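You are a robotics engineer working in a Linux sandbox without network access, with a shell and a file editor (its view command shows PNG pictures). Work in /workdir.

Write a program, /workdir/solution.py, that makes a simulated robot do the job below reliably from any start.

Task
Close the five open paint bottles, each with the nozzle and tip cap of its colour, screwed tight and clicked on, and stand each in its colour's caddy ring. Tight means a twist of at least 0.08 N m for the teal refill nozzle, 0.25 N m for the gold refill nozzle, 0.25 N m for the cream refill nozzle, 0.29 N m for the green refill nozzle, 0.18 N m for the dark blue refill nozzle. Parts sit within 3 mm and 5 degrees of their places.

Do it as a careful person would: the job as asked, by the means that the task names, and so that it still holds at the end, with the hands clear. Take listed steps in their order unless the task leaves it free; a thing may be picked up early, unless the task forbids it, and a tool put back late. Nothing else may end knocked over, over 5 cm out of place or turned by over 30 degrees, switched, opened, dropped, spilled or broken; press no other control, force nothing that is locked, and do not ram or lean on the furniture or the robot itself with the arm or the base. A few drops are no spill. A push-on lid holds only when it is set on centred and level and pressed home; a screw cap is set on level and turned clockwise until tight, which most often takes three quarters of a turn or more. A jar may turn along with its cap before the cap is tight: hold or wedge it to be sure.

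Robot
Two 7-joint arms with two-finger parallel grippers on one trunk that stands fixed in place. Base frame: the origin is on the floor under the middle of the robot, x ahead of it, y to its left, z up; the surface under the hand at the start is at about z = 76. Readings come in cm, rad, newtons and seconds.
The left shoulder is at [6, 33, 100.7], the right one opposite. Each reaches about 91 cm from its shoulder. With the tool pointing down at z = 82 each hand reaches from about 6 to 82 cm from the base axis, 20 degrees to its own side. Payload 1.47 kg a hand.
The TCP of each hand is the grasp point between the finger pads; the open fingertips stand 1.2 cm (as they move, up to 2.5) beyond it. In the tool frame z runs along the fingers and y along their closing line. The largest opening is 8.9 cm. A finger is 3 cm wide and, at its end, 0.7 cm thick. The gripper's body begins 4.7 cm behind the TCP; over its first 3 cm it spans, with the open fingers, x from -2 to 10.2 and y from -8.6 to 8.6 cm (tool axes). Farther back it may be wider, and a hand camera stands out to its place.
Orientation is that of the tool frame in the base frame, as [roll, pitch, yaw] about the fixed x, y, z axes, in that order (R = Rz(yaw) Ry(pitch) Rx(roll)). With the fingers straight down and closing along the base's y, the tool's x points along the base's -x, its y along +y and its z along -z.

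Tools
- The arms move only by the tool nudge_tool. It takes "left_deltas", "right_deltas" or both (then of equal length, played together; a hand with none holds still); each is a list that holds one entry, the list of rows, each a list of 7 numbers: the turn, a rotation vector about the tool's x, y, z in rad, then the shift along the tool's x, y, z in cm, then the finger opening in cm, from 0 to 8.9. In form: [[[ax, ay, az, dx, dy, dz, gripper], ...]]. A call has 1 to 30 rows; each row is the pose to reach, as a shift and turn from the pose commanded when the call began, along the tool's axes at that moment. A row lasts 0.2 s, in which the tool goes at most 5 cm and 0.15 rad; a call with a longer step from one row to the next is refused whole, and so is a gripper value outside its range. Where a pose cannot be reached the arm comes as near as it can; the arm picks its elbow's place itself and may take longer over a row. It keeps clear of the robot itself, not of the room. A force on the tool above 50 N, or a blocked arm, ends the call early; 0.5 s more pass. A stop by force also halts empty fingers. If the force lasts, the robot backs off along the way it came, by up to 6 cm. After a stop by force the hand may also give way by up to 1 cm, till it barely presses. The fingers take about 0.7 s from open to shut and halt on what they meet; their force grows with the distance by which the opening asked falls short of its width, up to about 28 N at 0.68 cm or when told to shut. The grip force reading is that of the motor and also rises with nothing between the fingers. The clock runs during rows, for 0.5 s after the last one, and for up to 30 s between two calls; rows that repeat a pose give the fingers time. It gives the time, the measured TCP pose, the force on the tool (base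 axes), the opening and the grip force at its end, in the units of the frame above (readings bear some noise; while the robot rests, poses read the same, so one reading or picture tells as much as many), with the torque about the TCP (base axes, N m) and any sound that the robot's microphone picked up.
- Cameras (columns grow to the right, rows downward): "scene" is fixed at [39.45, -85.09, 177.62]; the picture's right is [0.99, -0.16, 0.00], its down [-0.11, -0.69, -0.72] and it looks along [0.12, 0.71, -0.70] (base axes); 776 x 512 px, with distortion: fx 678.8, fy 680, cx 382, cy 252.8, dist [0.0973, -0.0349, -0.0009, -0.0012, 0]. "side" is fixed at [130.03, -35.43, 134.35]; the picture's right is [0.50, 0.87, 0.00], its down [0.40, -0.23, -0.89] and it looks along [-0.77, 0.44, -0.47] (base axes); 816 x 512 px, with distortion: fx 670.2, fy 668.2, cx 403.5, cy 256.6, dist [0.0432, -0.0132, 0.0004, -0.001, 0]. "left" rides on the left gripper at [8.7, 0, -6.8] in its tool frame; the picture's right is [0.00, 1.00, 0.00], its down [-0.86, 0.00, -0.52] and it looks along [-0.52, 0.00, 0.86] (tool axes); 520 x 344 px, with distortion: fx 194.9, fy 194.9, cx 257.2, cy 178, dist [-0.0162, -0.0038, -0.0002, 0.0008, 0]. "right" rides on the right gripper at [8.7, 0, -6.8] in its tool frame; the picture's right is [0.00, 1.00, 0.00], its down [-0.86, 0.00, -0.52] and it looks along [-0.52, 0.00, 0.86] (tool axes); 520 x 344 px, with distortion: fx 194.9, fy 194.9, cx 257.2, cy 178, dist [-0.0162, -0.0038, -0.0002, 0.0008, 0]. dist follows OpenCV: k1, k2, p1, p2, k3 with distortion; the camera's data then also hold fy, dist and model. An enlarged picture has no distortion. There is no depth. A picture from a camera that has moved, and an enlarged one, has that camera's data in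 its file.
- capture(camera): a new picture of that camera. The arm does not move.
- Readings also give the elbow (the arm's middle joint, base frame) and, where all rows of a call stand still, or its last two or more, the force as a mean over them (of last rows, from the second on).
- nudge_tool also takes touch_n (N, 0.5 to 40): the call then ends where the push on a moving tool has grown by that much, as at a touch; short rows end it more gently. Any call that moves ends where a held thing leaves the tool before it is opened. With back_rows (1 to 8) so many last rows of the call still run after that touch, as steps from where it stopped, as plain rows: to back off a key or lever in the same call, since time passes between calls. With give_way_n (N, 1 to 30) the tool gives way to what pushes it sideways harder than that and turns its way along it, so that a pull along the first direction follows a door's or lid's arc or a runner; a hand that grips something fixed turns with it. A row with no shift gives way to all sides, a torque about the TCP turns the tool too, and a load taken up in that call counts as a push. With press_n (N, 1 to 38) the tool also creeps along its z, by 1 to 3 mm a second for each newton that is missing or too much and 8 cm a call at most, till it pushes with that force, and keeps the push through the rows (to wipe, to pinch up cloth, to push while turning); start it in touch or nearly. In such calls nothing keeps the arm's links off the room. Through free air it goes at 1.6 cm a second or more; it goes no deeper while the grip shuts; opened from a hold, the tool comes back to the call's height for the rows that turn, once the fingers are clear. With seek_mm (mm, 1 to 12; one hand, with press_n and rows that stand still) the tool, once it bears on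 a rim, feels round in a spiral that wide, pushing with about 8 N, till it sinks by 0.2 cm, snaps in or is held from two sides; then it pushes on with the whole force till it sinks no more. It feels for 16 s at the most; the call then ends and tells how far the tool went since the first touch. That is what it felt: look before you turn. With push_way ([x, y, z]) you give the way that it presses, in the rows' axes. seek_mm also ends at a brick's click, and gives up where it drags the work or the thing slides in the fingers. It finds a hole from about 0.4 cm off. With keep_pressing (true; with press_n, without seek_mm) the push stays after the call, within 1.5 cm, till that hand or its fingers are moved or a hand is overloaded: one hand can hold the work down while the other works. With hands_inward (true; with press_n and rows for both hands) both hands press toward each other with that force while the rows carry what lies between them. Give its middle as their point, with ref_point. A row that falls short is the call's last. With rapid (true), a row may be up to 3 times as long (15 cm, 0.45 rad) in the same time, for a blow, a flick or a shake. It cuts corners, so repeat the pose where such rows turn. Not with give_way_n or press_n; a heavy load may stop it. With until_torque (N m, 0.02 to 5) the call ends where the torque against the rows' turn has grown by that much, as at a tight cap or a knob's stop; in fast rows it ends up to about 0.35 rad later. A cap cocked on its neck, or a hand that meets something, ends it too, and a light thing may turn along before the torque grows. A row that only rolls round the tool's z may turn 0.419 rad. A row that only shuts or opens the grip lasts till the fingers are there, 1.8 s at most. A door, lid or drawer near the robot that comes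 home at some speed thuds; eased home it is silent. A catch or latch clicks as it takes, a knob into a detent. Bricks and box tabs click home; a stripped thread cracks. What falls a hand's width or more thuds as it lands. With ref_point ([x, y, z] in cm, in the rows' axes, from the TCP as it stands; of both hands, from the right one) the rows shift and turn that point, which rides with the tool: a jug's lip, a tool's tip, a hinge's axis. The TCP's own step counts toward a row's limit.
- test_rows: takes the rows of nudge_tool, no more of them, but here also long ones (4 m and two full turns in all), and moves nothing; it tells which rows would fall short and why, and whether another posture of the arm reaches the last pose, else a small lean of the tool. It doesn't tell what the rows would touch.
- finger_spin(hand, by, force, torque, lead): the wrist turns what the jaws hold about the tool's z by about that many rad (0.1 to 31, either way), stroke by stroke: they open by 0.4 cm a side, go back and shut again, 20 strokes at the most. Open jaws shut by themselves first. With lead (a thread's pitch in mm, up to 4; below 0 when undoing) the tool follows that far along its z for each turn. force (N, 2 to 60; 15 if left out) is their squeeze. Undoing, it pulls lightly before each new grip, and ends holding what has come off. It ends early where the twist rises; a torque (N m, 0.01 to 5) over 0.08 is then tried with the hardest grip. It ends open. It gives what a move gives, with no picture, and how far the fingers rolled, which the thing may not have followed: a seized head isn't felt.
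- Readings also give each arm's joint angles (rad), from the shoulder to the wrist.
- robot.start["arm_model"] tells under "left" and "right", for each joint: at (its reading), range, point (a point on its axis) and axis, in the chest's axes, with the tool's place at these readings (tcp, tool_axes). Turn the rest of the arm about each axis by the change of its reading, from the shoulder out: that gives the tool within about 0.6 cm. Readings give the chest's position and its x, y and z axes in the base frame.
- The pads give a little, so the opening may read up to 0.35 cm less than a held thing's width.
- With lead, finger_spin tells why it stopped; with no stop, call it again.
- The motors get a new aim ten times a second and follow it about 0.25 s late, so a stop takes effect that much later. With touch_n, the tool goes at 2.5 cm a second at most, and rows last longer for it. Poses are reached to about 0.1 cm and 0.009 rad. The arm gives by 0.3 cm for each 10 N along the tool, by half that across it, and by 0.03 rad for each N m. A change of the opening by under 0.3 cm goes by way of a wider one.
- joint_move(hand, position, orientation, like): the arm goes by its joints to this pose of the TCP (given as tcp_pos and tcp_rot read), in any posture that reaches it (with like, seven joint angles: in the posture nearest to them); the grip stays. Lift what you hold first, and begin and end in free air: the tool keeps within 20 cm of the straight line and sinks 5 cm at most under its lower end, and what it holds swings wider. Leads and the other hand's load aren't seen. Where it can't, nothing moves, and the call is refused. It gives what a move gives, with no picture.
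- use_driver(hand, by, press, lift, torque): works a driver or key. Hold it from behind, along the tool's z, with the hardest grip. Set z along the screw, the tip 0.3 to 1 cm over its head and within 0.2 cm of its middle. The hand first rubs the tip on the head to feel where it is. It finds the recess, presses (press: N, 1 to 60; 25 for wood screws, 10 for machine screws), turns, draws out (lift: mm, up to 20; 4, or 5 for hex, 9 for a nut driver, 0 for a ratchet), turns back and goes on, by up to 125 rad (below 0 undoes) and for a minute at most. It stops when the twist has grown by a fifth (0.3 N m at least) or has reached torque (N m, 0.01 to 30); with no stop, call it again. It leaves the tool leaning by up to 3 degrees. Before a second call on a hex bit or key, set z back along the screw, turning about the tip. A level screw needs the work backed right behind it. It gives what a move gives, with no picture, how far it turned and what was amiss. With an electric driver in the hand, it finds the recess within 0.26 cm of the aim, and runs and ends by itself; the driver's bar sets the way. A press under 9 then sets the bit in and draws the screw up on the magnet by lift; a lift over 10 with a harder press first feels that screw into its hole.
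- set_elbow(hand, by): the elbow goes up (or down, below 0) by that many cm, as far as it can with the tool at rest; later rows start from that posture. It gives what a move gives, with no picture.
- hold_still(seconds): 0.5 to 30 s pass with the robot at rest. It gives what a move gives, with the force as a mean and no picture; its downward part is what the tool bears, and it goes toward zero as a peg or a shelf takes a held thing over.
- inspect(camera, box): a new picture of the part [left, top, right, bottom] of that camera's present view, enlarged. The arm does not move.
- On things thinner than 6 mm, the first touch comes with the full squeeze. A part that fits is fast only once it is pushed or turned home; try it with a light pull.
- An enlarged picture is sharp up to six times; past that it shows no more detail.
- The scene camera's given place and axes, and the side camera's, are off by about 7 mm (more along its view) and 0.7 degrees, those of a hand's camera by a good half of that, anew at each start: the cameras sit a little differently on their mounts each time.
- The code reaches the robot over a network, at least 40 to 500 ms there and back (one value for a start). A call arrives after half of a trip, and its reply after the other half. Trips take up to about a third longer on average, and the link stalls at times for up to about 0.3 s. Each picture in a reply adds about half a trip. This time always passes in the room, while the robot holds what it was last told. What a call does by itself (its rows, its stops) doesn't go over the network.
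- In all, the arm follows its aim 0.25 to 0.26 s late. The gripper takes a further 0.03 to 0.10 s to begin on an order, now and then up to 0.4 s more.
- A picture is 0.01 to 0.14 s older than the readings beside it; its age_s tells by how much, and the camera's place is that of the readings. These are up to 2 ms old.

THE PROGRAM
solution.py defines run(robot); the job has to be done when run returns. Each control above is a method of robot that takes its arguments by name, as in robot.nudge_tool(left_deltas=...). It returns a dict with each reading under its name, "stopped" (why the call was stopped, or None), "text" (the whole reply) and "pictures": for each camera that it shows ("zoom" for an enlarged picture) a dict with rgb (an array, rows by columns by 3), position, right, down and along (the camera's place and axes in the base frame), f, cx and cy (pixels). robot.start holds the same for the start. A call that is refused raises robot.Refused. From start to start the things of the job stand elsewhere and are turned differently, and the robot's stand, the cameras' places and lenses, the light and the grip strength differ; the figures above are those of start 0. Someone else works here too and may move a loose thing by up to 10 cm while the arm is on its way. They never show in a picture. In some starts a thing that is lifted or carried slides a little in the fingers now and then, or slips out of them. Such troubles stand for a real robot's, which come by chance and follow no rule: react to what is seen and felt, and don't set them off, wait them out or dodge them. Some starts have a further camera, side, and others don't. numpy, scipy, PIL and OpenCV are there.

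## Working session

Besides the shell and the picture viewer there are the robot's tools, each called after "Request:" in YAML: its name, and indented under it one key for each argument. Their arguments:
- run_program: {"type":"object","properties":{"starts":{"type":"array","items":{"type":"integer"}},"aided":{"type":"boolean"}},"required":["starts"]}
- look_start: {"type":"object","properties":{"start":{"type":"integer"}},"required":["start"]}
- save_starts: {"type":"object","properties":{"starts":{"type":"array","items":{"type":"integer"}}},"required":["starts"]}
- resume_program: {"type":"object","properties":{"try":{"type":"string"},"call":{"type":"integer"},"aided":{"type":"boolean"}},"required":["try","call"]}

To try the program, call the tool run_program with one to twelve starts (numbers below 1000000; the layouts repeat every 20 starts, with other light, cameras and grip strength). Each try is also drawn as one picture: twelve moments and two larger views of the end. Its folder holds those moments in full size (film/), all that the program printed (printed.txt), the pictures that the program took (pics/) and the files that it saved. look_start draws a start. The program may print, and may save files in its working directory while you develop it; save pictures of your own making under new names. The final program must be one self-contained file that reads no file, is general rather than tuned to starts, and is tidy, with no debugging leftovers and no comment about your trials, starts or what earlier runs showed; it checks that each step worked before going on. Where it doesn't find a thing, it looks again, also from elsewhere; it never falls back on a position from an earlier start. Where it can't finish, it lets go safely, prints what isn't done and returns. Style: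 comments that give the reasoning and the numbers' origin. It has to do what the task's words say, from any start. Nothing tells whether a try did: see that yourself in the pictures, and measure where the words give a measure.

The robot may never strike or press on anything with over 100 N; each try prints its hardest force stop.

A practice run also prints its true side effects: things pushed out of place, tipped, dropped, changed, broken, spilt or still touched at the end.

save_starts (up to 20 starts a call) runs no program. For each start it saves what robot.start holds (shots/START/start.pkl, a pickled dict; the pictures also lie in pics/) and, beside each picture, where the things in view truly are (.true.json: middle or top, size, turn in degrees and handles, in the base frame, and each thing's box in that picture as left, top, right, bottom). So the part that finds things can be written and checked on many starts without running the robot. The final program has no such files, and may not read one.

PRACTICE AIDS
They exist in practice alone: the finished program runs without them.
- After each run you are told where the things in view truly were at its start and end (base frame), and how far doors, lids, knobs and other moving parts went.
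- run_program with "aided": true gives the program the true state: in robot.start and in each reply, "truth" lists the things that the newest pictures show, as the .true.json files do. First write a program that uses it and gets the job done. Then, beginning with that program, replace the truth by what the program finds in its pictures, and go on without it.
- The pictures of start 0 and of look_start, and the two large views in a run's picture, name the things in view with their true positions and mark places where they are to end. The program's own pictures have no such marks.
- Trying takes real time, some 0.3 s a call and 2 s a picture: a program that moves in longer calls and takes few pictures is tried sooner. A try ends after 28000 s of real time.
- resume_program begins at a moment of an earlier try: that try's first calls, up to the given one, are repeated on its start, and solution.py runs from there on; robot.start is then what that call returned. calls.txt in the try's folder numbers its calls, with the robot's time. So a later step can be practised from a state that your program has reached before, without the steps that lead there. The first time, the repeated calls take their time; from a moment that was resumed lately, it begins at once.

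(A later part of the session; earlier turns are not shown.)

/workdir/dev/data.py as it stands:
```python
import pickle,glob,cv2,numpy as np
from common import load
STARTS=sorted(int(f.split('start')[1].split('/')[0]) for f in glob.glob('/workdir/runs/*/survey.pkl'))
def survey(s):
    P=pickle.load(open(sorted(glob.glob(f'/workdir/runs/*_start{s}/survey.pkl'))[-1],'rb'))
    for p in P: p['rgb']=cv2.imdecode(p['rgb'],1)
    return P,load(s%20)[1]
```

```bash
cd /workdir; cat dev/lg.sh; grep -n -i "snap\|click\|heard" runs/013_start*/log.txt | cut -c1-330; echo; grep -n -A22 "> press" runs/013_start9/log.txt | cut -c1-260 | head -40
```

```text
#!/bin/bash
# short log: no moves, no survey
sed -n '/> do /,$p' /workdir/runs/$1/log.txt | grep -vE '^ *#|> park|> back_out|> let_go|^ {3,4}[a-z ]+(bottle|nozzle|cap|ring) (\[|LOST)' | sed 's/array//g; s/  */ /g' | cut -c1-170
runs/013_start0/log.txt:186:   #172 t344 nudge r 16r [ 0.    0.    0.   -0.91 -0.01  0.78  0.  ] {'touch_n': 9} -> [56.   21.43 93.66] F [0.1, -0.6, 1.3] T -0.01 g 1.21 q7 -1.187 stopped in row 12 (right hand): the force on the tool changed by as much as was asked; the heard: snap
runs/013_start0/log.txt:378:   #302 t639 nudge l 16r [ 0.    0.    0.    0.31 -0.    1.16  0.  ] {'touch_n': 9} -> [44.35 28.57 93.22] F [0.1, -0.2, 1.1] T -0.01 g 1.22 q7 -0.532 stopped in row 11 (left hand): the force on the tool changed by as much as was asked; the  heard: snap
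runs/013_start11/log.txt:176:   #167 t314 nudge l 16r [0.   0.   0.   0.03 0.   1.2  0.  ] {'touch_n': 9} -> [53.65  6.13 93.19] F [-0.3, -0.3, 0.9] T 0.0 g 1.23 q7 -0.426 stopped in row 11 (left hand): the force on the tool changed by as much as was asked; the  heard: snap
runs/013_start11/log.txt:348:   #286 t571 nudge r 16r [0.   0.   0.   0.03 0.01 1.2  0.  ] {'touch_n': 9} -> [44.27  3.38 93.18] F [-0.5, -0.2, 1.6] T 0.0 g 1.23 q7 -2.079 stopped in row 11 (right hand): the force on the tool changed by as much as was asked; the heard: snap
runs/013_start11/log.txt:478:   #415 t796 nudge r 25r [  1.39   0.    -1.39 -40.21 -12.84 -49.06   0.  ]  -> [56.02 10.05 93.38] F [0.0, 0.3, -1.1] T -0.02 g 0.0 q7 1.459 stopped in row 21 (right hand): the held thing left the tool; the commanded pose is now th heard: thud
runs/013_start9/log.txt:190:   TROUBLE the cap did not click on
runs/013_start9/log.txt:308:   #288 t490 nudge r 16r [ 0.    0.    0.    0.32 -0.01  1.16  0.  ] {'touch_n': 9} -> [62.17  5.48 93.46] F [-1.3, -0.5, 0.9] T -0.03 g 1.22 q7 -2.793 stopped in row 15 (right hand): the force on the tool changed by as much as was asked; the heard: snap

181:  > press right (520)
182-   #166 t295 nudge r 16r [ 0.    0.    0.   -0.97 -0.01  0.71  0.  ] {'touch_n': 9} -> [61.52  5.07 93.84] F [-0.3, -0.4, 2.4] T -0.02 g 1.22 q7 -1.569 stopped in row 11 (right hand): the force on the tool changed by as much as was asked; the 
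183-     #   off commanded [-0.02  0.18  1.19]
184-   #167 t298 nudge r 16r [ 0.    0.    0.   -0.97 -0.01  0.71  0.  ] {'touch_n': 9} -> [61.55  4.97 93.84] F [-0.4, 0.2, 2.7] T -0.01 g 1.22 q7 -1.574 stopped in row 11 (right hand): the force on the tool changed by as much as was asked; the 
185-     #   off commanded [ 0.03 -0.1   1.2 ]
186-   #168 t301 nudge r 16r [ 0.    0.    0.   -0.97 -0.01  0.7   0.  ] {'touch_n': 9} -> [61.57  4.89 93.83] F [-0.1, 0.6, 3.2] T 0.02 g 1.22 q7 -1.578 stopped in row 12 (right hand): the force on the tool changed by as much as was asked; the 
187-     #   off commanded [ 0.02 -0.08  1.19]
188-   #169 t304 nudge r 16r [ 0.    0.    0.   -0.97 -0.02  0.71  0.  ] {'touch_n': 9} -> [61.56  4.81 93.84] F [0.3, 1.3, 3.1] T -0.02 g 1.22 q7 -1.58 stopped in row 11 (right hand): the force on the tool changed by as much as was asked; the 
189-     #   off commanded [-0.01 -0.08  1.21]
190-   TROUBLE the cap did not click on
191-> recover (533)
192- > back_out left (533)
193-  #170 t306 nudge l 3r [ 0.    0.    0.   -0.01  0.   -1.5   3.66] {'touch_n': 8} -> [ 64.99  18.8  102.61] F [1.1, -0.5, -0.1] T -0.01 g 3.68 q7 1.203  
194- > park left (534)
195-  #171 t310 nudge l 19r [  0.44   0.79   0.94   1.82 -46.35 -16.64   3.66]  -> [ 24.01  44.35 111.93] F [0.0, 0.1, 0.2] T 0.0 g 3.68 q7 -0.082  
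196- > rescue right (540)
197-  > back_out right (540)
198-   #172 t313 nudge r 7r [ 0.   0.   0.   0.   0.  -4.5  0. ] {'touch_n': 8} -> [60.42  1.3  96.46] F [-0.2, 0.1, -0.8] T -0.01 g 1.22 q7 -1.6  
199-  > set_down right dark blue cap 3.02 (544)
200-   > carry right dark blue cap 2.5 3.02 (544)
201-    #173 t316 nudge r 9r [ -0.21  -0.01   0.15 -19.86   5.86  -3.51   0.  ]  -> [ 62.61 -14.41  82.69] F [0.3, 0.3, 1.0] T 0.03 g 1.22 q7 -1.997  
202-   M13 dark blue cap moved [-0.01  0.02  0.06] turn 1.2 rate 0.70/0.8 err [ 0.11 -0.34 -0.08] tilt 0.9/23 age 0
203-   #175 t318 nudge r 6r [ 0.   -0.02 -0.   -1.39 -0.03  0.97  0.  ] {'touch_n': 4} -> [ 62.54 -14.53  80.89] F [-0.4, 0.1, -0.3] T 0.02 g 1.22 q7 -2.004  
--
307:  > press right (766)
308-   #288 t490 nudge r 16r [ 0.    0.    0.    0.32 -0.01  1.16  0.  ] {'touch_n': 9} -> [62.17  5.48 93.46] F [-1.3, -0.5, 0.9] T -0.03 g 1.22 q7 -2.793 stopped in row 15 (right hand): the force on the tool changed by as much as was asked; the heard: snap
309-     #   off commanded [-0.01  0.04  1.08]
310-  > let_go right 2.92 (770)
311-   #289 t492 nudge r 1r [0.   0.   0.   0.   0.   0.   2.92]  -> [62.17  5.5  93.45] F [0.1, -0.1, -0.5] T 0.03 g 2.92 q7 -2.793  
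312-  > back_out right (771)
313-   #290 t494 nudge r 7r [ 0.    0.    0.    0.    0.   -4.5   2.92] {'touch_n': 8} -> [61.1   4.92 97.8 ] F [-0.6, 0.4, -0.4] T 0.02 g 2.92 q7 -2.808  
314-  M19 dark blue cap moved [-0.06  0.01  0.09] turn 0.2 rate 0.43/1.0 0.03/1.0 err [0.02 0.21 0.1 ] tilt 0.2/0 age 0
315-  > park right (775)
316-   #293 t497 nudge r 5r [ 0.    0.   -0.    8.85 -1.65 -4.89  2.92]  -> [ 52.84  -0.73 100.08] F [0.0, 0.0, -0.8] T -0.03 g 2.92 q7 -2.885  
317-   #294 t501 joint r   -> [ 24.02 -43.95 112.07] F [0.3, 0.2, 0.0] T -0.02 g 2.92 q7 -0.175  
318-  > park left (779)
319-   #295 t505 nudge l 19r [  0.55   0.75   1.18   9.22 -37.81 -27.01   3.66]  -> [ 23.84  44.24 111.81] F [0.3, -0.6, 0.3] T 0.0 g 3.68 q7 -0.157  
320- > fit_on dark blue bottle (783)
321-  > take dark blue bottle (785)
322-   > clasp dark blue bottle (785)
```

```bash
cd /workdir; grep -n -B8 -A8 "> press" runs/013_start0/log.txt | cut -c1-280 | head -24; grep -n -B14 "> press" runs/013_start9/log.txt | cut -c1-280 | head -16;  grep -n -B3 -A3 "REFUSED" runs/013_start9/log.txt | cut -c1-280 | head -16
```

```text
177-   M11 teal cap moved [ 0.15  0.04 -0.13] turn 3.1 rate 0.39/0.8 0.94/0.4 err [ 0.03 -0.1   0.03] tilt 3.2/0 age 0
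178-   M11 teal bottle moved [ 0.11 -0.28 -0.  ] turn 0.0 rate 0.59/0.3 0.66/0.8 err [-0.02 -0.15 -0.03] tilt 0.0/0 age 0
179-   #167 t334 nudge r 5r [-0.    0.05 -0.   -1.54  0.09  1.    0.  ]  -> [56.03 21.49 95.65] F [0.1, -0.5, 0.1] T -0.01 g 1.21 q7 -1.131  
180-   M12 teal cap moved [ 0.01 -0.01 -0.04] turn 1.5 rate 0.59/0.9 0.93/0.4 0.25/0.9 0.95/0.4 err [ 0.   -0.08  0.07] tilt 1.4/3 age 0
181-   M12 teal bottle moved [-0.01 -0.    0.02] turn 0.0 rate 0.69/0.3 0.62/0.8 0.58/0.3 0.63/0.8 err [-0.03 -0.15 -0.  ] tilt 0.0/0 age 0
182-   #170 t336 nudge r 2r [-0.    0.03 -0.   -0.08  0.02 -0.    0.  ]  -> [55.89 21.44 95.49] F [-0.1, -0.3, 0.3] T 0.0 g 1.21 q7 -1.161  
183-  #171 t341 nudge r 22r [ 0.    0.    0.   -1.97 -0.01  1.7   0.  ] {'touch_n': 3} -> [55.93 21.37 93.79] F [0.0, -0.8, 0.9] T 0.04 g 1.21 q7 -1.182 stopped in row 18 (right hand): the force on the tool changed by as much as was asked; the 
184-    #   off commanded [-0.03 -0.03  0.83]
185:  > press right (531)
186-   #172 t344 nudge r 16r [ 0.    0.    0.   -0.91 -0.01  0.78  0.  ] {'touch_n': 9} -> [56.   21.43 93.66] F [0.1, -0.6, 1.3] T -0.01 g 1.21 q7 -1.187 stopped in row 12 (right hand): the force on the tool changed by as much as was asked; the heard: snap
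187-     #   off commanded [0.07 0.06 1.07]
188-  > let_go right 2.92 (534)
189-   #173 t346 nudge r 1r [0.   0.   0.   0.   0.   0.   2.92]  -> [55.9  21.35 93.66] F [0.1, 0.4, 0.5] T 0.01 g 2.93 q7 -1.189  
190-  > back_out right (535)
191-   #174 t348 nudge r 7r [ 0.    0.    0.    0.    0.   -4.5   2.92] {'touch_n': 8} -> [55.96 17.88 96.71] F [0.9, 1.4, 0.4] T 0.02 g 2.93 q7 -1.213  
192-  M13 teal cap moved [-0.08  0.12  0.04] turn 7.7 rate 0.30/1.0 0.50/1.0 err [-0.11 -0.03  0.06] tilt 7.7/0 age 0
193-  > park right (541)
--
369-   M29 green cap moved [ 0.05 -0.01 -0.05] turn 0.3 rate 0.84/0.4 0.77/0.5 err [-0.25  0.14  0.06] tilt 0.2/1 age 0
370-   M29 green bottle moved [-0.09 -0.03  0.02] turn 0.0 rate 0.63/0.9 0.70/0.8 err [-0.26  0.16 -0.  ] tilt 0.0/0 age 0
371-   #297 t629 nudge l 5r [-0.    0.    0.    0.31  0.04  1.63  0.  ]  -> [44.3  28.67 95.03] F [0.1, -0.5, 0.5] T -0.01 g 1.22 q7 -0.543  
372-   M30 green cap moved [ 0.02  0.   -0.02] turn 0.4 rate 0.84/0.4 0.85/0.5 0.81/0.4 0.76/0.5 err [-0.22  0.18  0.06] tilt 0.6/1 age 0
373-   M30 green bottle moved [0.02 0.   0.02] turn 0.0 rate 0.60/0.9 0.70/0.7 0.63/0.9 0.70/0.8 err [-0.24  0.16  0.02] tilt 0.0/0 age 0
374-   #300 t632 nudge l 2r [ 0.    0.01 -0.   -0.01  0.05 -0.01  0.  ]  -> [44.21 28.62 95.05] F [0.0, -0.3, -0.2] T -0.02 g 1.22 q7 -0.543  
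167-   #157 t278 nudge r 5r [-0.    0.    0.    4.55  6.48  6.1   0.  ]  -> [61.23  5.16 97.72] F [0.9, -0.3, 0.5] T 0.0 g 1.22 q7 -1.473  
168-     #   off commanded [-0.1   0.2   0.08]
169-  > watch left (500)
170-   #158 t284 nudge l 19r [-0.44 -0.79 -0.94 31.19 37.49 10.5   3.66]  -> [ 64.8   17.73 101.61] F [0.0, -0.4, -1.1] T 0.01 g 3.68 q7 1.192  
171-     #   off commanded [-0.05  0.21  0.07]
172-  > line_up right (506)
173-   M11 dark blue cap moved [ 0.25 -0.02 -0.16] turn 1.3 rate 0.60/0.9 0.69/0.7 err [ 0.21 -0.28 -0.13] tilt 1.3/23 age 0
174-   M11 dark blue bottle moved [ 0.11  0.08 -0.01] turn 0.0 rate 0.17/0.4 0.45/0.8 err [ 0.26  0.   -0.04] tilt 0.0/0 age 0
175-   #161 t286 nudge r 5r [-0.   -0.02 -0.   -1.46  0.14  1.21  0.  ]  -> [61.54  4.99 95.83] F [-0.4, 0.0, -0.2] T 0.02 g 1.22 q7 -1.478  
176-   M12 dark blue cap moved [-0.    0.   -0.07] turn 2.2 rate 0.40/0.9 0.85/0.7 0.55/0.9 0.65/0.7 err [ 0.21 -0.4  -0.02] tilt 1.8/22 age 0
177-   M12 dark blue bottle moved [ 0.   -0.02  0.03] turn 0.0 rate 0.17/0.4 0.46/0.8 0.24/0.4 0.52/0.8 err [ 0.27 -0.01 -0.01] tilt 0.0/0 age 0
178-   #164 t288 nudge r 2r [-0.    0.03 -0.   -0.04 -0.01 -0.01  0.  ]  -> [61.49  4.92 95.82] F [-0.4, -0.3, 0.5] T 0.02 g 1.22 q7 -1.536  
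179-  #165 t292 nudge r 22r [ 0.    0.    0.   -2.1  -0.03  1.54  0.  ] {'touch_n': 3} -> [61.54  4.89 93.85] F [0.8, -0.3, 1.6] T -0.02 g 1.22 q7 -1.571 stopped in row 19 (right hand): the force on the tool changed by as much as was asked; the 
180-    #   off commanded [ 0.06 -0.1   0.68]
181:  > press right (520)
--
321-  > take dark blue bottle (785)
322-   > clasp dark blue bottle (785)
323-    #296 t509 nudge r 1r [0.   0.   0.   0.   0.   0.   6.88]  -> [ 24.02 -43.95 112.08] F [0.5, 0.1, -0.6] T -0.01 g 6.82 q7 -0.175  
324:    REFUSED joint_move joint_move was refused: it found no way there; nothing moved
325-    TROUBLE joint_move was refused: it found no way there; nothing moved
```

```bash
cd /workdir; sed -n 145,168p runs/013_start9/log.txt | cut -c1-230; python dev/mt.py runs/013_start9 9 10 11 12 13 2>&1 | tail -3; cat dev/mt.py; cat dev/env.py
```

```text
   #143 t244 nudge r 7r [ 0.    0.    0.    0.01  0.   -4.5   6.88] {'touch_n': 8} -> [62.3   0.72 86.64] F [0.1, 0.4, 0.0] T 0.0 g 6.9 q7 0.932  
  > park right (460)
   #144 t246 nudge r 6r [ 0.   -0.    0.   -5.31  9.3  -6.28  6.88]  -> [53.75 -4.45 93.89] F [-0.4, 0.1, -0.4] T 0.01 g 6.9 q7 0.876  
   #145 t251 nudge r 20r [ -0.66   1.06  -0.99  -3.53  35.39 -39.     6.88]  -> [ 23.96 -44.08 111.93] F [-0.2, -0.1, 1.0] T 0.02 g 6.9 q7 -0.119  
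 > fit_on dark blue cap (465)
  > take dark blue cap (469)
   > clasp dark blue cap (469)
    #146 t256 nudge r 1r [0.   0.   0.   0.   0.   0.   2.92]  -> [ 23.97 -44.07 111.92] F [-0.2, 0.0, 0.6] T -0.03 g 2.9 q7 -0.119  
    #147 t260 joint r   -> [ 45.22 -36.53  94.07] F [0.2, -0.6, -0.6] T 0.0 g 2.9 q7 -2.74  
    #148 t262 nudge r 6r [  0.     0.     0.   -12.05   3.53   2.17   2.92]  -> [ 55.13 -37.27  86.1 ] F [0.2, 0.1, 0.5] T 0.01 g 2.9 q7 -2.604  
    M9 dark blue cap moved [ 0.15  0.28 -0.02] turn 0.0 rate 0.92/1.0 err [0.21 0.19 0.  ] tilt 0.0/0 age 0
    #150 t263 nudge r 2r [0.   0.   0.   0.17 0.23 1.03 2.92]  -> [ 54.72 -36.89  85.24] F [-0.3, 0.1, -0.5] T -0.01 g 2.9 q7 -2.599  
    #151 t267 nudge r 13r [-0.    0.    0.    0.03 -0.01  7.    2.92] {'touch_n': 4} -> [ 51.45 -35.46  79.32] F [-0.3, -0.1, 0.7] T 0.02 g 2.9 q7 -2.583  
    #152 t268 nudge r 1r [0. 0. 0. 0. 0. 0. 0.]  -> [ 51.46 -35.45  79.33] F [0.4, 0.4, -0.4] T 0.0 g 1.22 q7 -2.583  
    grasp right cost 1.8 lean 30 dip 30 h 3.2
   #153 t270 nudge r 5r [ 0.    0.    0.    0.6   0.   -1.04  0.  ]  -> [ 51.42 -35.46  80.45] F [-0.9, 0.7, -0.3] T -0.02 g 1.22 q7 -2.587  
   > back_out right (488)
    #154 t272 nudge r 3r [ 0.   0.   0.   0.   0.  -1.5  0. ] {'touch_n': 8} -> [ 52.07 -35.76  81.7 ] F [0.4, -0.7, -0.3] T -0.02 g 1.22 q7 -2.592  
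   M10 dark blue cap moved [-0.57  0.21 -0.08] turn 22.9 rate 0.69/0.9 err [ 0.55  0.02 -0.21] tilt 22.9/0 age 0
   grasp right cost 1.8 lean 30 dip 30 h 3.2
  > carry right dark blue cap 3.6 2.92 (491)
   #156 t276 nudge r 17r [-0.93  0.33  1.04 20.42 31.96 -6.63  0.  ]  -> [53.17 -0.79 97.67] F [0.3, 0.2, -0.5] T 0.0 g 1.22 q7 -1.782  
   #157 t278 nudge r 5r [-0.    0.    0.    4.55  6.48  6.1   0.  ]  -> [61.23  5.16 97.72] F [0.9, -0.3, 0.5] T 0.0 g 1.22 q7 -1.473  
     #   off commanded [-0.1   0.2   0.08]
    for k in range(im.shape[1]//520):
                   ^^^^^^^^
AttributeError: 'NoneType' object has no attribute 'shape'
# python dev/mt.py RUNDIR n1 n2 ... : tile measure overlays, 3 pictures a row
import sys,cv2,numpy as np
ims=[]
for n in sys.argv[2:]:
    im=cv2.imread(f'/workdir/runs/{sys.argv[1]}/m/{int(n):03d}.jpg')
    for k in range(im.shape[1]//520):
        t=im[:,520*k:520*k+520].copy(); cv2.putText(t,n,(5,20),0,.7,(0,255,255),2); ims.append(t)
while len(ims)%3: ims.append(0*ims[0])
cv2.imwrite('/tmp/mt.png',np.vstack([np.hstack(ims[i:i+3]) for i in range(0,len(ims),3)]))
import sys,glob,time; sys.path.insert(0,'/workdir/dev')
from data import *; from tile import tile
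for _f in sorted(glob.glob('/workdir/src/*.py')): exec(compile(open(_f).read(),_f,'exec'))
np.set_printoptions(precision=2,suppress=True,linewidth=170)
COL=['teal','gold','cream','green','dark blue']
TN={'bottle':' refill bottle','nozzle':' refill nozzle','cap':' tip cap'}
def mkviews(s,zoom=True):
    P,tr=survey(s); st=load(s%20)[0]; arms={h:Arm(st,h) for h in HANDS}; mounts={h:PoseError([.4,.4,.6],.007) for h in HANDS}; V=[]; ST={}; WL=[]
    for p in P:
        if zoom is not None and p['zoom']!=zoom: continue
        r=p['state']; tools={h:(np.array(r[h+'_tcp_pos']),Rotation.from_euler('xyz',r[h+'_tcp_rot']).as_matrix()) for h in HANDS}
        body=np.concatenate([np.r_[carried(gripper_balls(r[h+'_finger_gap']),*tools[h]),arm_balls(arms[h],r[h+'_joint angles'])] for h in HANDS])
        V.append(View(p,p['hand'],mounts[p['hand']],ST.setdefault(tuple(p['position']),PoseError([.06]*3,.0012)),tools,body,[],WL)); V[-1].zoom=p['zoom']
    return V,mounts,tr
def draw(view,things,z=3,crop=None,others=np.zeros((0,4)),balls=False):
    im=cv2.resize(view.rgb,None,fx=z,fy=z,interpolation=cv2.INTER_CUBIC); eye=view.camera()[0]
    if balls:
        for b in view.body:
            d=(b[:3]-eye)@view.camera()[1][:,2]
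            if d>b[3]+.5:
                uv=(view.pixels(b[:3])+.5)*z
                if np.abs(uv).max()<5000: cv2.circle(im,tuple(np.int32(uv).tolist()),int(b[3]*view.f/d*z),(0,255,255),1)
    for t in things:
        t=view.place(t)[0]; X,a,b=t.contour(eye); ok=view.shows(X+.05*a,others)
        for x,o,bb in zip((view.pixels(X)+.5)*z,ok,b):
            if np.abs(x).max()<5000: cv2.circle(im,tuple(np.int32(x).tolist()),1,((255,0,255) if bb else (255,0,0)) if o else (0,0,255),-1)
    if crop:
        t=view.place(things[0])[0]; c=(view.pixels(t.middle)+.5)*z
        im=cv2.getRectSubPix(im,(crop,crop),tuple(map(float,c)))
    return im
def truething(tr,c,k):
    t=tr[c+TN[k]]; return Thing(k,c,np.array(t['centre'])-UP*SHAPES[k].height/2),t['tilt']
def unplain(o):
    if isinstance(o,list): return [unplain(a) for a in o]
    if isinstance(o,dict) and '_c' in o:
        c=globals()[o['_c']]; x=c.__new__(c); x.__dict__.update({k:unplain(v) for k,v in o.items() if k!='_c'})
        if c is Thing: x.shape=SHAPES[x.kind]
        if c is View: x.rgb=cv2.imdecode(x.rgb,1); x.pads=getattr(x,'pads',[])
        if c is Box: x.doubt=getattr(x,'doubt',.25)
        return x
    return o
def share(views):
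    """restore the sharing of mounts and stances"""
    M={};S={}
    for v in views: v.mount=M.setdefault(v.hand,v.mount); v.stance=S.setdefault(tuple(v.origin),v.stance)
    return M
def loadworld(d):
    if isinstance(d,str): d=pickle.load(open(d,'rb'))
    W=World(); W.things={k:unplain(t) for k,t in d['things'].items()}; W.lost={W.things[k] for k in d['lost']}
    W.clutter=None if d['clutter'] is None else np.float32(d['clutter'])
    for k in ('mat','strip','base','board','pegs'): setattr(W,k,unplain(d[k]))
    return W
def loadsurvey(f):
    d=pickle.load(open(f,'rb')); V=unplain(d['views']); T=unplain(d['triples']); E=Eyes.__new__(Eyes); E.world=loadworld(d['world']); E.mounts=share(V+sum(T,[])); return E,V,T,d['truth']
def terr(t,tr):
    T=tr.get(t.colour+TN.get(t.kind,'?')); return f"err {t.middle-T['centre']} tilt {t.tilt:.1f}/{T['tilt']}" if T else ''
def loadmeasure(f):
    d=pickle.load(open(f,'rb')); d['views']=unplain(d['views']); share(d['views']); d['things']=unplain(d['things']); d['after']=unplain(d['after']); return d
```

View /tmp/mt.png

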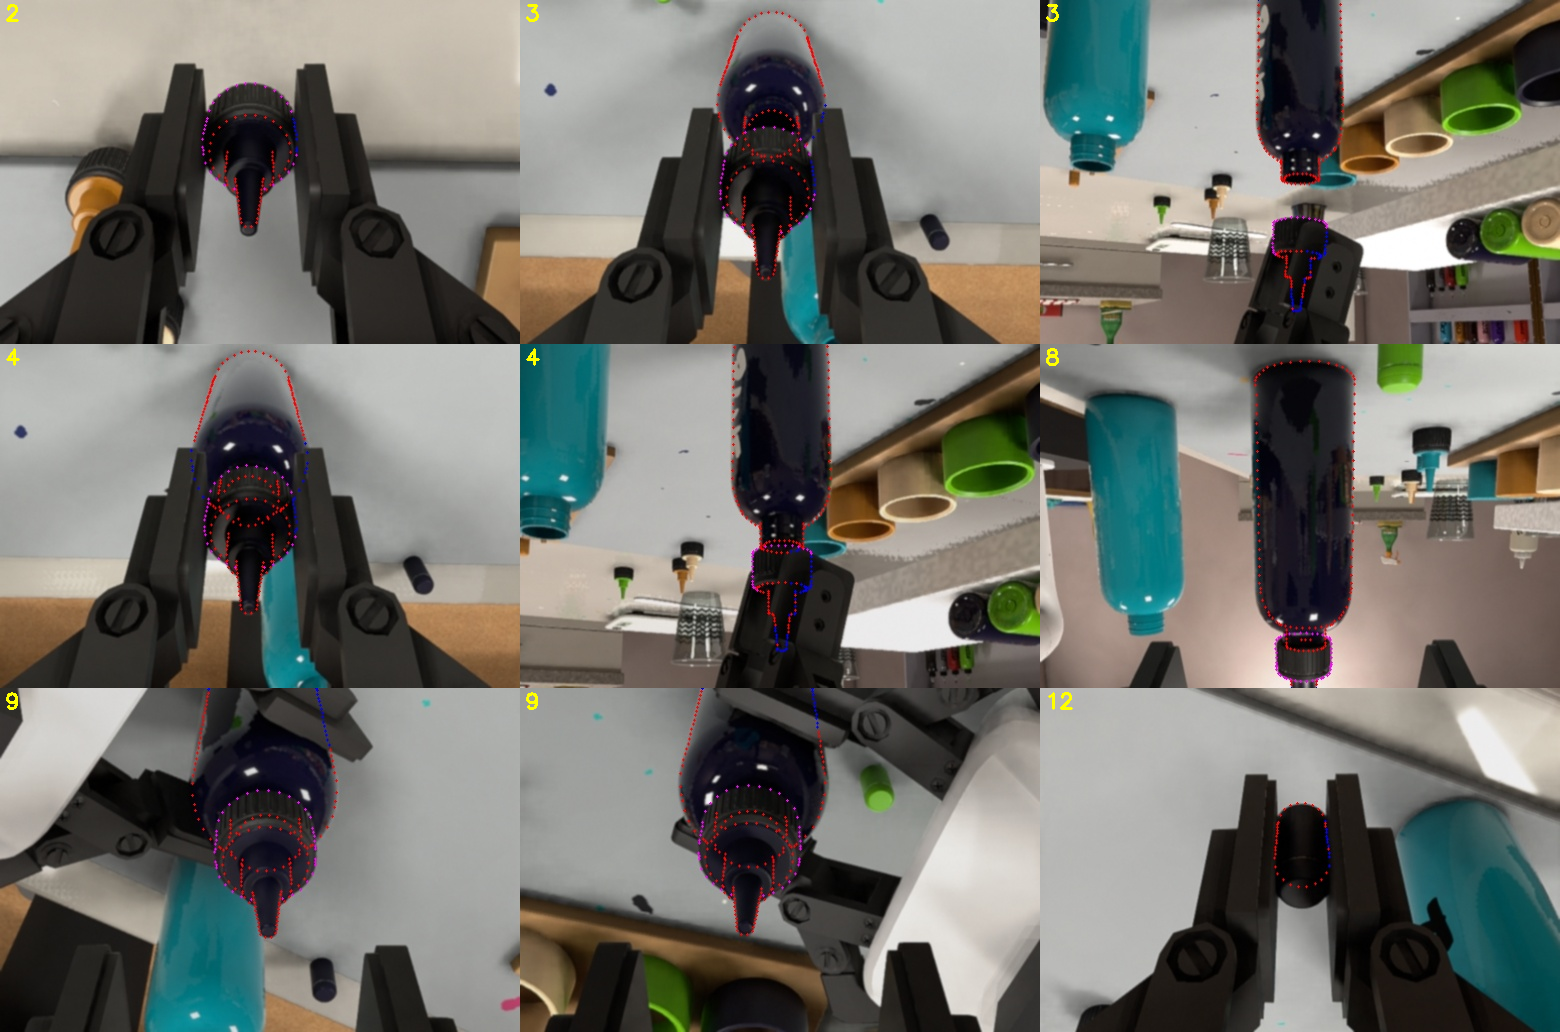

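```bash
cd /workdir; python dev/mt.py 013_start9 9 10 11 12 2>&1 | tail -3
```

```text
(no output)
```

View /tmp/mt.png

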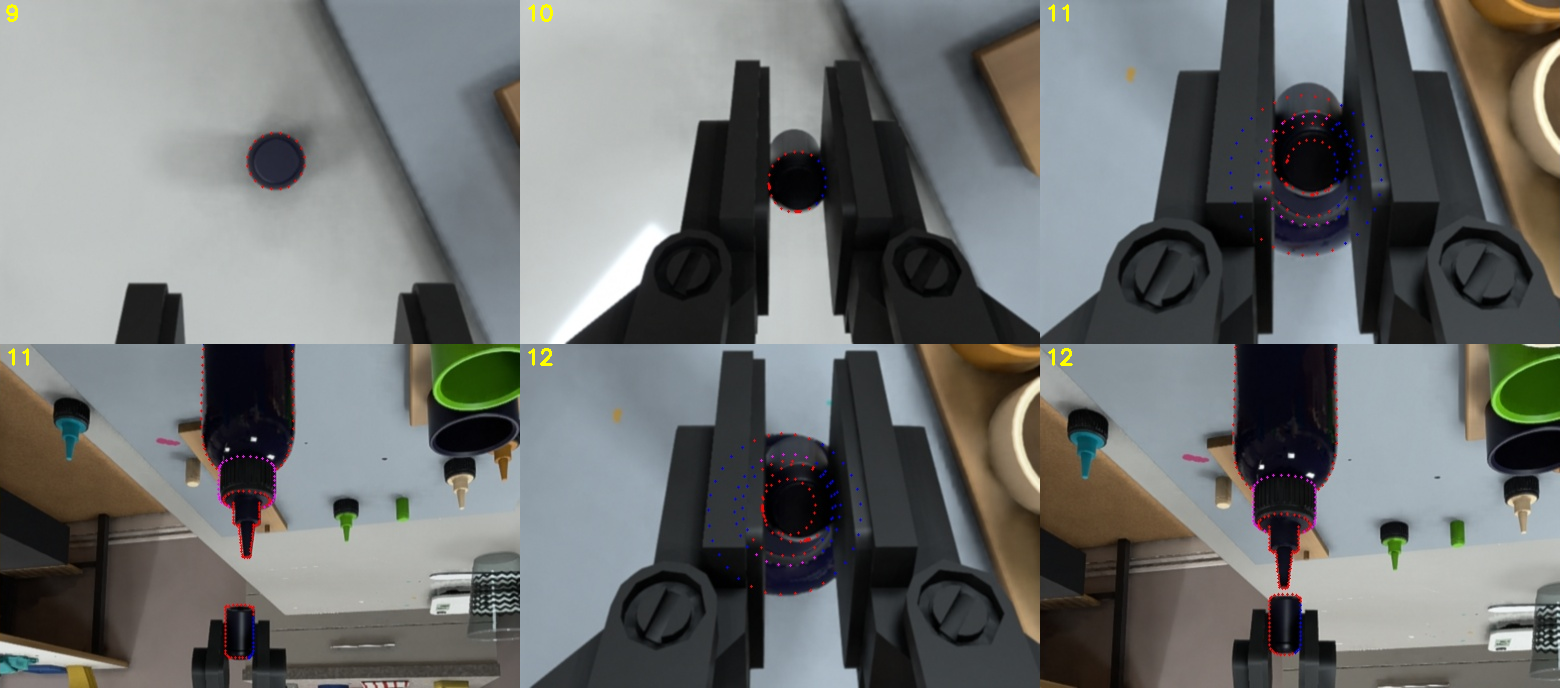

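```bash
cd /workdir; sed -n 462,486p runs/013_start11/log.txt | cut -c1-250; grep -h "^ *M[0-9]" runs/013_start11/log.txt | awk '{print}' | sed 's/  */ /g' | cut -c1-140 | grep -E "turn ([2-9]\.|[1-9][0-9])" ; ls runs/013_start11; cat runs/013_start11/printed.txt | tail -5
```

```text
  > take green nozzle (1072)
   > clasp green nozzle (1072)
    #405 t774 nudge r 1r [0.   0.   0.   0.   0.   0.   4.26]  -> [ 23.98 -44.   112.02] F [-0.3, 0.6, -0.6] T 0.0 g 4.27 q7 -0.171  
    #406 t779 nudge r 17r [ -0.39   0.72   0.94  33.12 -12.11  27.22   4.26]  -> [ 59.24 -42.2   84.7 ] F [-1.4, -0.6, -0.8] T 0.02 g 4.27 q7 2.274  
    M37 green nozzle moved [-0.04  0.12 -0.  ] turn 0.0 rate 0.51/1.0 err [-0.09 -0.03  0.01] tilt 0.0/0 age 0
    #408 t780 nudge r 2r [ 0.    0.    0.   -0.06 -0.08  0.85  4.26]  -> [ 59.46 -42.71  84.18] F [1.4, -0.3, -0.2] T -0.01 g 4.27 q7 2.278  
    #409 t784 nudge r 13r [-0.   -0.    0.   -0.    0.    7.01  4.26] {'touch_n': 4} -> [ 60.84 -47.46  79.2 ] F [0.6, 0.2, -0.5] T 0.0 g 4.27 q7 2.306  
    #410 t786 nudge r 1r [0. 0. 0. 0. 0. 0. 0.]  -> [ 60.83 -47.46  79.2 ] F [-1.2, 0.5, -0.1] T 0.01 g 2.47 q7 2.307  
    grasp right cost 2.9 lean 45 dip 45 h 3.1
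   #411 t788 nudge r 5r [ 0.    0.    0.    0.85  0.   -0.85  0.  ]  -> [ 60.78 -47.55  80.44] F [0.3, -0.1, 0.1] T -0.03 g 2.47 q7 2.285  
   > back_out right (1104)
    #412 t789 nudge r 3r [ 0.   0.   0.  -0.   0.  -1.5  0. ] {'touch_n': 8} -> [ 60.5  -46.43  81.5 ] F [-0.1, -0.7, 0.0] T -0.01 g 2.47 q7 2.281  
   M38 green nozzle moved [-0.03  0.03 -0.07] turn 0.1 rate 0.55/0.9 err [-0.15  0.03 -0.04] tilt 0.1/0 age 0
   grasp right cost 2.9 lean 45 dip 45 h 3.1
  > carry right green nozzle 2.7 4.26 (1107)
   #414 t791 nudge r 4r [ 0.    0.   -0.    4.67  0.02 -4.71  0.  ]  -> [ 60.52 -46.33  88.21] F [0.6, -1.0, 0.3] T 0.01 g 2.47 q7 2.145  
   #415 t796 nudge r 25r [  1.39   0.    -1.39 -40.21 -12.84 -49.06   0.  ]  -> [56.02 10.05 93.38] F [0.0, 0.3, -1.1] T -0.02 g 0.0 q7 1.459 stopped in row 21 (right hand): the held thing left the tool; the commanded pose is now th heard: thud
   TROUBLE the green nozzle slipped in the fingers
calls.txt
film
film.png
log.txt
m
pics
printed.txt
solution.py
survey404.pkl
survey83.pkl
world404.pkl
world83.pkl
teal: the teal bottle does not sit right.
green: the green nozzle slipped in the fingers.
ABORT too much trouble
calls 415 real 1117 cpu 141
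```

```bash
cd /workdir; cat dev/mock.py; cat dev/sub.py dev/build.py
```

```text
# kinematic mock of the robot: checks planning and job logic with true positions
exec(open('/workdir/dev/env.py').read())
import os,traceback
class Refused(Exception): pass
class Mock:
    Refused=Refused
    def __init__(s,layout):
        s.start,s.tr=load(layout); s.arms={h:Arm(s.start,h) for h in HANDS}
        s.q={h:np.array(s.start[h+'_joint angles']) for h in HANDS}; s.gap=dict.fromkeys(HANDS,8.9); s.t=0; s.n=0; s.turned=0; s.tight=False; s.minroom=9
    def reply(s,stopped=None,text=''):
        r=dict(stopped=stopped,text=text,t=s.t); s.n+=1
        for h in HANDS:
            p,R=s.arms[h].forward(s.q[h])[:2]
            r.update({h+'_tcp_pos':p,h+'_tcp_rot':Rotation.from_matrix(R).as_euler('xyz'),h+'_joint angles':s.q[h],h+'_finger_gap':s.gap[h],h+'_contact_force':[0,0,0],h+'_torque':[0,0,.5*s.tight]})
        return r
    def joint_move(s,hand,position,orientation,like):
        q,ok=s.arms[hand].follow(np.array(like),np.array([position]),Rotation.from_euler('xyz',orientation).as_matrix()[None])
        if not ok: raise Refused('unreachable')
        s.q[hand]=q[0]; s.t+=3; s.swings=getattr(s,'swings',0)+bool(s.job.body.load[hand]); return s.reply()
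    def nudge_tool(s,left_deltas=None,right_deltas=None,touch_n=None,press_n=None,until_torque=None):
        h='left' if left_deltas else 'right'; rows=np.array((left_deltas or right_deltas)[0]); arm=s.arms[h]; job=s.job
        assert len(rows)<=30 and 0<=rows[0,6]<=8.9
        d=np.diff(np.r_[np.zeros((1,7)),rows],axis=0); Rs=np.r_[np.eye(3)[None],rotation(rows[:,:3])]; a=norm(rotvec(inverse(Rs[:-1])@Rs[1:]))
        assert norm(d[:,3:6]).max()<=5 and a.max()<=(.419 if not rows[:,[0,1,3,4,5]].any() else .15),(norm(d[:,3:6]).max(),a.max())
        p,R=arm.forward(s.q[h])[:2]; s.t+=.5+.2*len(rows)
        if rows[0,6]>0: s.gap[h]=rows[0,6]; s.tight=False
        elif not rows[:,:6].any():
            tip=p+R[:,2]*1.5; t=min(job.world.loose(),key=lambda t:t.distance(tip)); s.gap[h]={'bottle':4.25 if (tip-t.foot)@t.axis<10.8 else 2.45,'nozzle':2.45,'cap':1.22}[t.kind]
        for row in rows:
            q,ok=arm.follow(s.q[h],(p+R@row[3:6])[None],(R@rotation(row[:3]))[None])
            if not ok: return s.reply(None,'out of reach')
            s.q[h]=q[0]; L=job.body.load[h]
            if touch_n and L and (R@row[3:6])[2]<0:
                pp,RR=arm.forward(s.q[h])[:2]; hd=L.copy(pp+RR@L.foot,RR@L.axis); seat=job.world.seat(L)
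                z=seat[1].foot[2] if seat and norm((seat[1].foot-hd.foot)[:2])<1 else job.world.resting(L,hd.middle,None if hd.tilt<45 else 0.)[-1].foot[2]
                if hd.foot[2]<z+.05: return s.reply('touch','snap')
            if until_torque and s.turned+row[2]>9: s.turned=0; s.tight=True; return s.reply('torque')
        if until_torque: s.turned+=rows[-1,2]
        return s.reply()
def setup(layout):
    m=Mock(layout); job=m.job=Job(m); W=job.world; tr=m.tr
    src=[s for s in STARTS if s%20==layout]
    d=pickle.load(open(f'/workdir/dev/worlds/{src[0] if src else 126}.pkl','rb'))
    c=tr['bottle caddy']; yaw=np.radians(c['yaw']); off=np.zeros(3); 
    for k,col in enumerate(COL): W.put(W.things['ring',col],Thing('ring',col,np.r_[c['centre'][:2],78]+(k-2)*6*heading(yaw)))
    W.set_base(); rng=np.random.default_rng(layout)
    for kind in TN:
        for col in COL:
            T=tr[col+TN[kind]]; a=np.radians(T['tilt']); y=1.5 if kind=='bottle' and T['tilt']>45 else 0. if T['tilt']<45 else rng.uniform(0,6.28)
            ax=d['axes'][kind,col] if src else np.sin(a)*heading(y)+np.cos(a)*UP
            if not T['tilt']: ax=UP
            W.put(W.things[kind,col],Thing(kind,col,np.array(T['centre'])-ax*SHAPES[kind].height/2,ax))
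    if src:
        W.mat,W.strip,W.board=[upright_box(*b) for b in d['boxes']]; W.set_clutter(d['points'])
        feet = W.strip.middle + np.outer(np.arange(-9, 10, 4.5), W.strip.axes[:, 0]); W.pegs = Balls(np.array([(*foot[:2], W.strip.top + h, .35) for foot in feet for h in (.35, 1.)]))
    return m,job
def mockrun(layout):
    m,job=setup(layout); job.surveys=1; t0=time.time()
    for h in HANDS: job.surveys=0; job.park(h); job.surveys=1
    job.survey=lambda:[job.park(h) for h in HANDS]; job.eyes.zoom=lambda*a:None; job.eyes.measure=lambda*a:None
    oc=job.clasp
    def clasp(gs,thing,*a):
        g=oc(gs,thing,*a); print('  %s:%s c%.1f lean%.0f dip%.0f h%.1f #%d @%s'%(str(thing)[:2]+thing.kind[0].upper()+'v'*hasattr(g,'turner'),g.hand[0],g.cost,np.degrees(np.arctan2(g.held.axis[0],-g.held.axis[2])),np.degrees(np.arccos(-g.R[2,2].clip(-1,1))),-g.held.foot@g.held.axis,gs.index(g),np.round(thing.foot[:2])),end='\n' if len(thing.parts)==3 else ''); return g
    job.clasp=clasp; ow=job.watch
    def watch(*a):
        r=ow(*a)
        if not r: print(' NOWATCH',end='')
        return r
    job.watch=watch
    job.work(); print('layout',layout,'done',[job.done(c) for c in COL],'calls',m.n,'sim t %.0f'%m.t,'loaded swings',m.swings,'cpu %.0f'%(time.time()-t0),flush=True)
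if __name__=='__main__':
    for l in map(int,sys.argv[1:]): mockrun(l)
def sub(f,*pairs):
    p='/workdir/src/'+f; s=open(p).read()
    for a,b in zip(pairs[::2],pairs[1::2]):
        assert s.count(a)==1,(f,a,s.count(a)); s=s.replace(a,b)
    open(p,'w').write(s)
def between(f,start,end,new):
    p='/workdir/src/'+f; s=open(p).read(); assert s.count(start)==1,(start,s.count(start)); i=s.index(start); j=s.index(end,i+1) if end else len(s)
    open(p,'w').write(s[:i]+new+s[j:])
# python dev/build.py            -> final program
# python dev/build.py MAXCALLS MAXTROUBLE [extra.py] -> with dev logging
import sys,glob
parts=[open(p).read().rstrip('\n')+'\n' for p in sorted(glob.glob('/workdir/src/*.py'))]
if len(sys.argv)>1:
    parts.append(f'_MAXCALLS, _MAXTROUBLE = {sys.argv[1]}, {sys.argv[2]}\n'+open('/workdir/dev/dbg.py').read())
    parts+=[open(p).read() for p in sys.argv[3:]]
open('/workdir/solution.py','w').write('\n\n'.join(parts))
```

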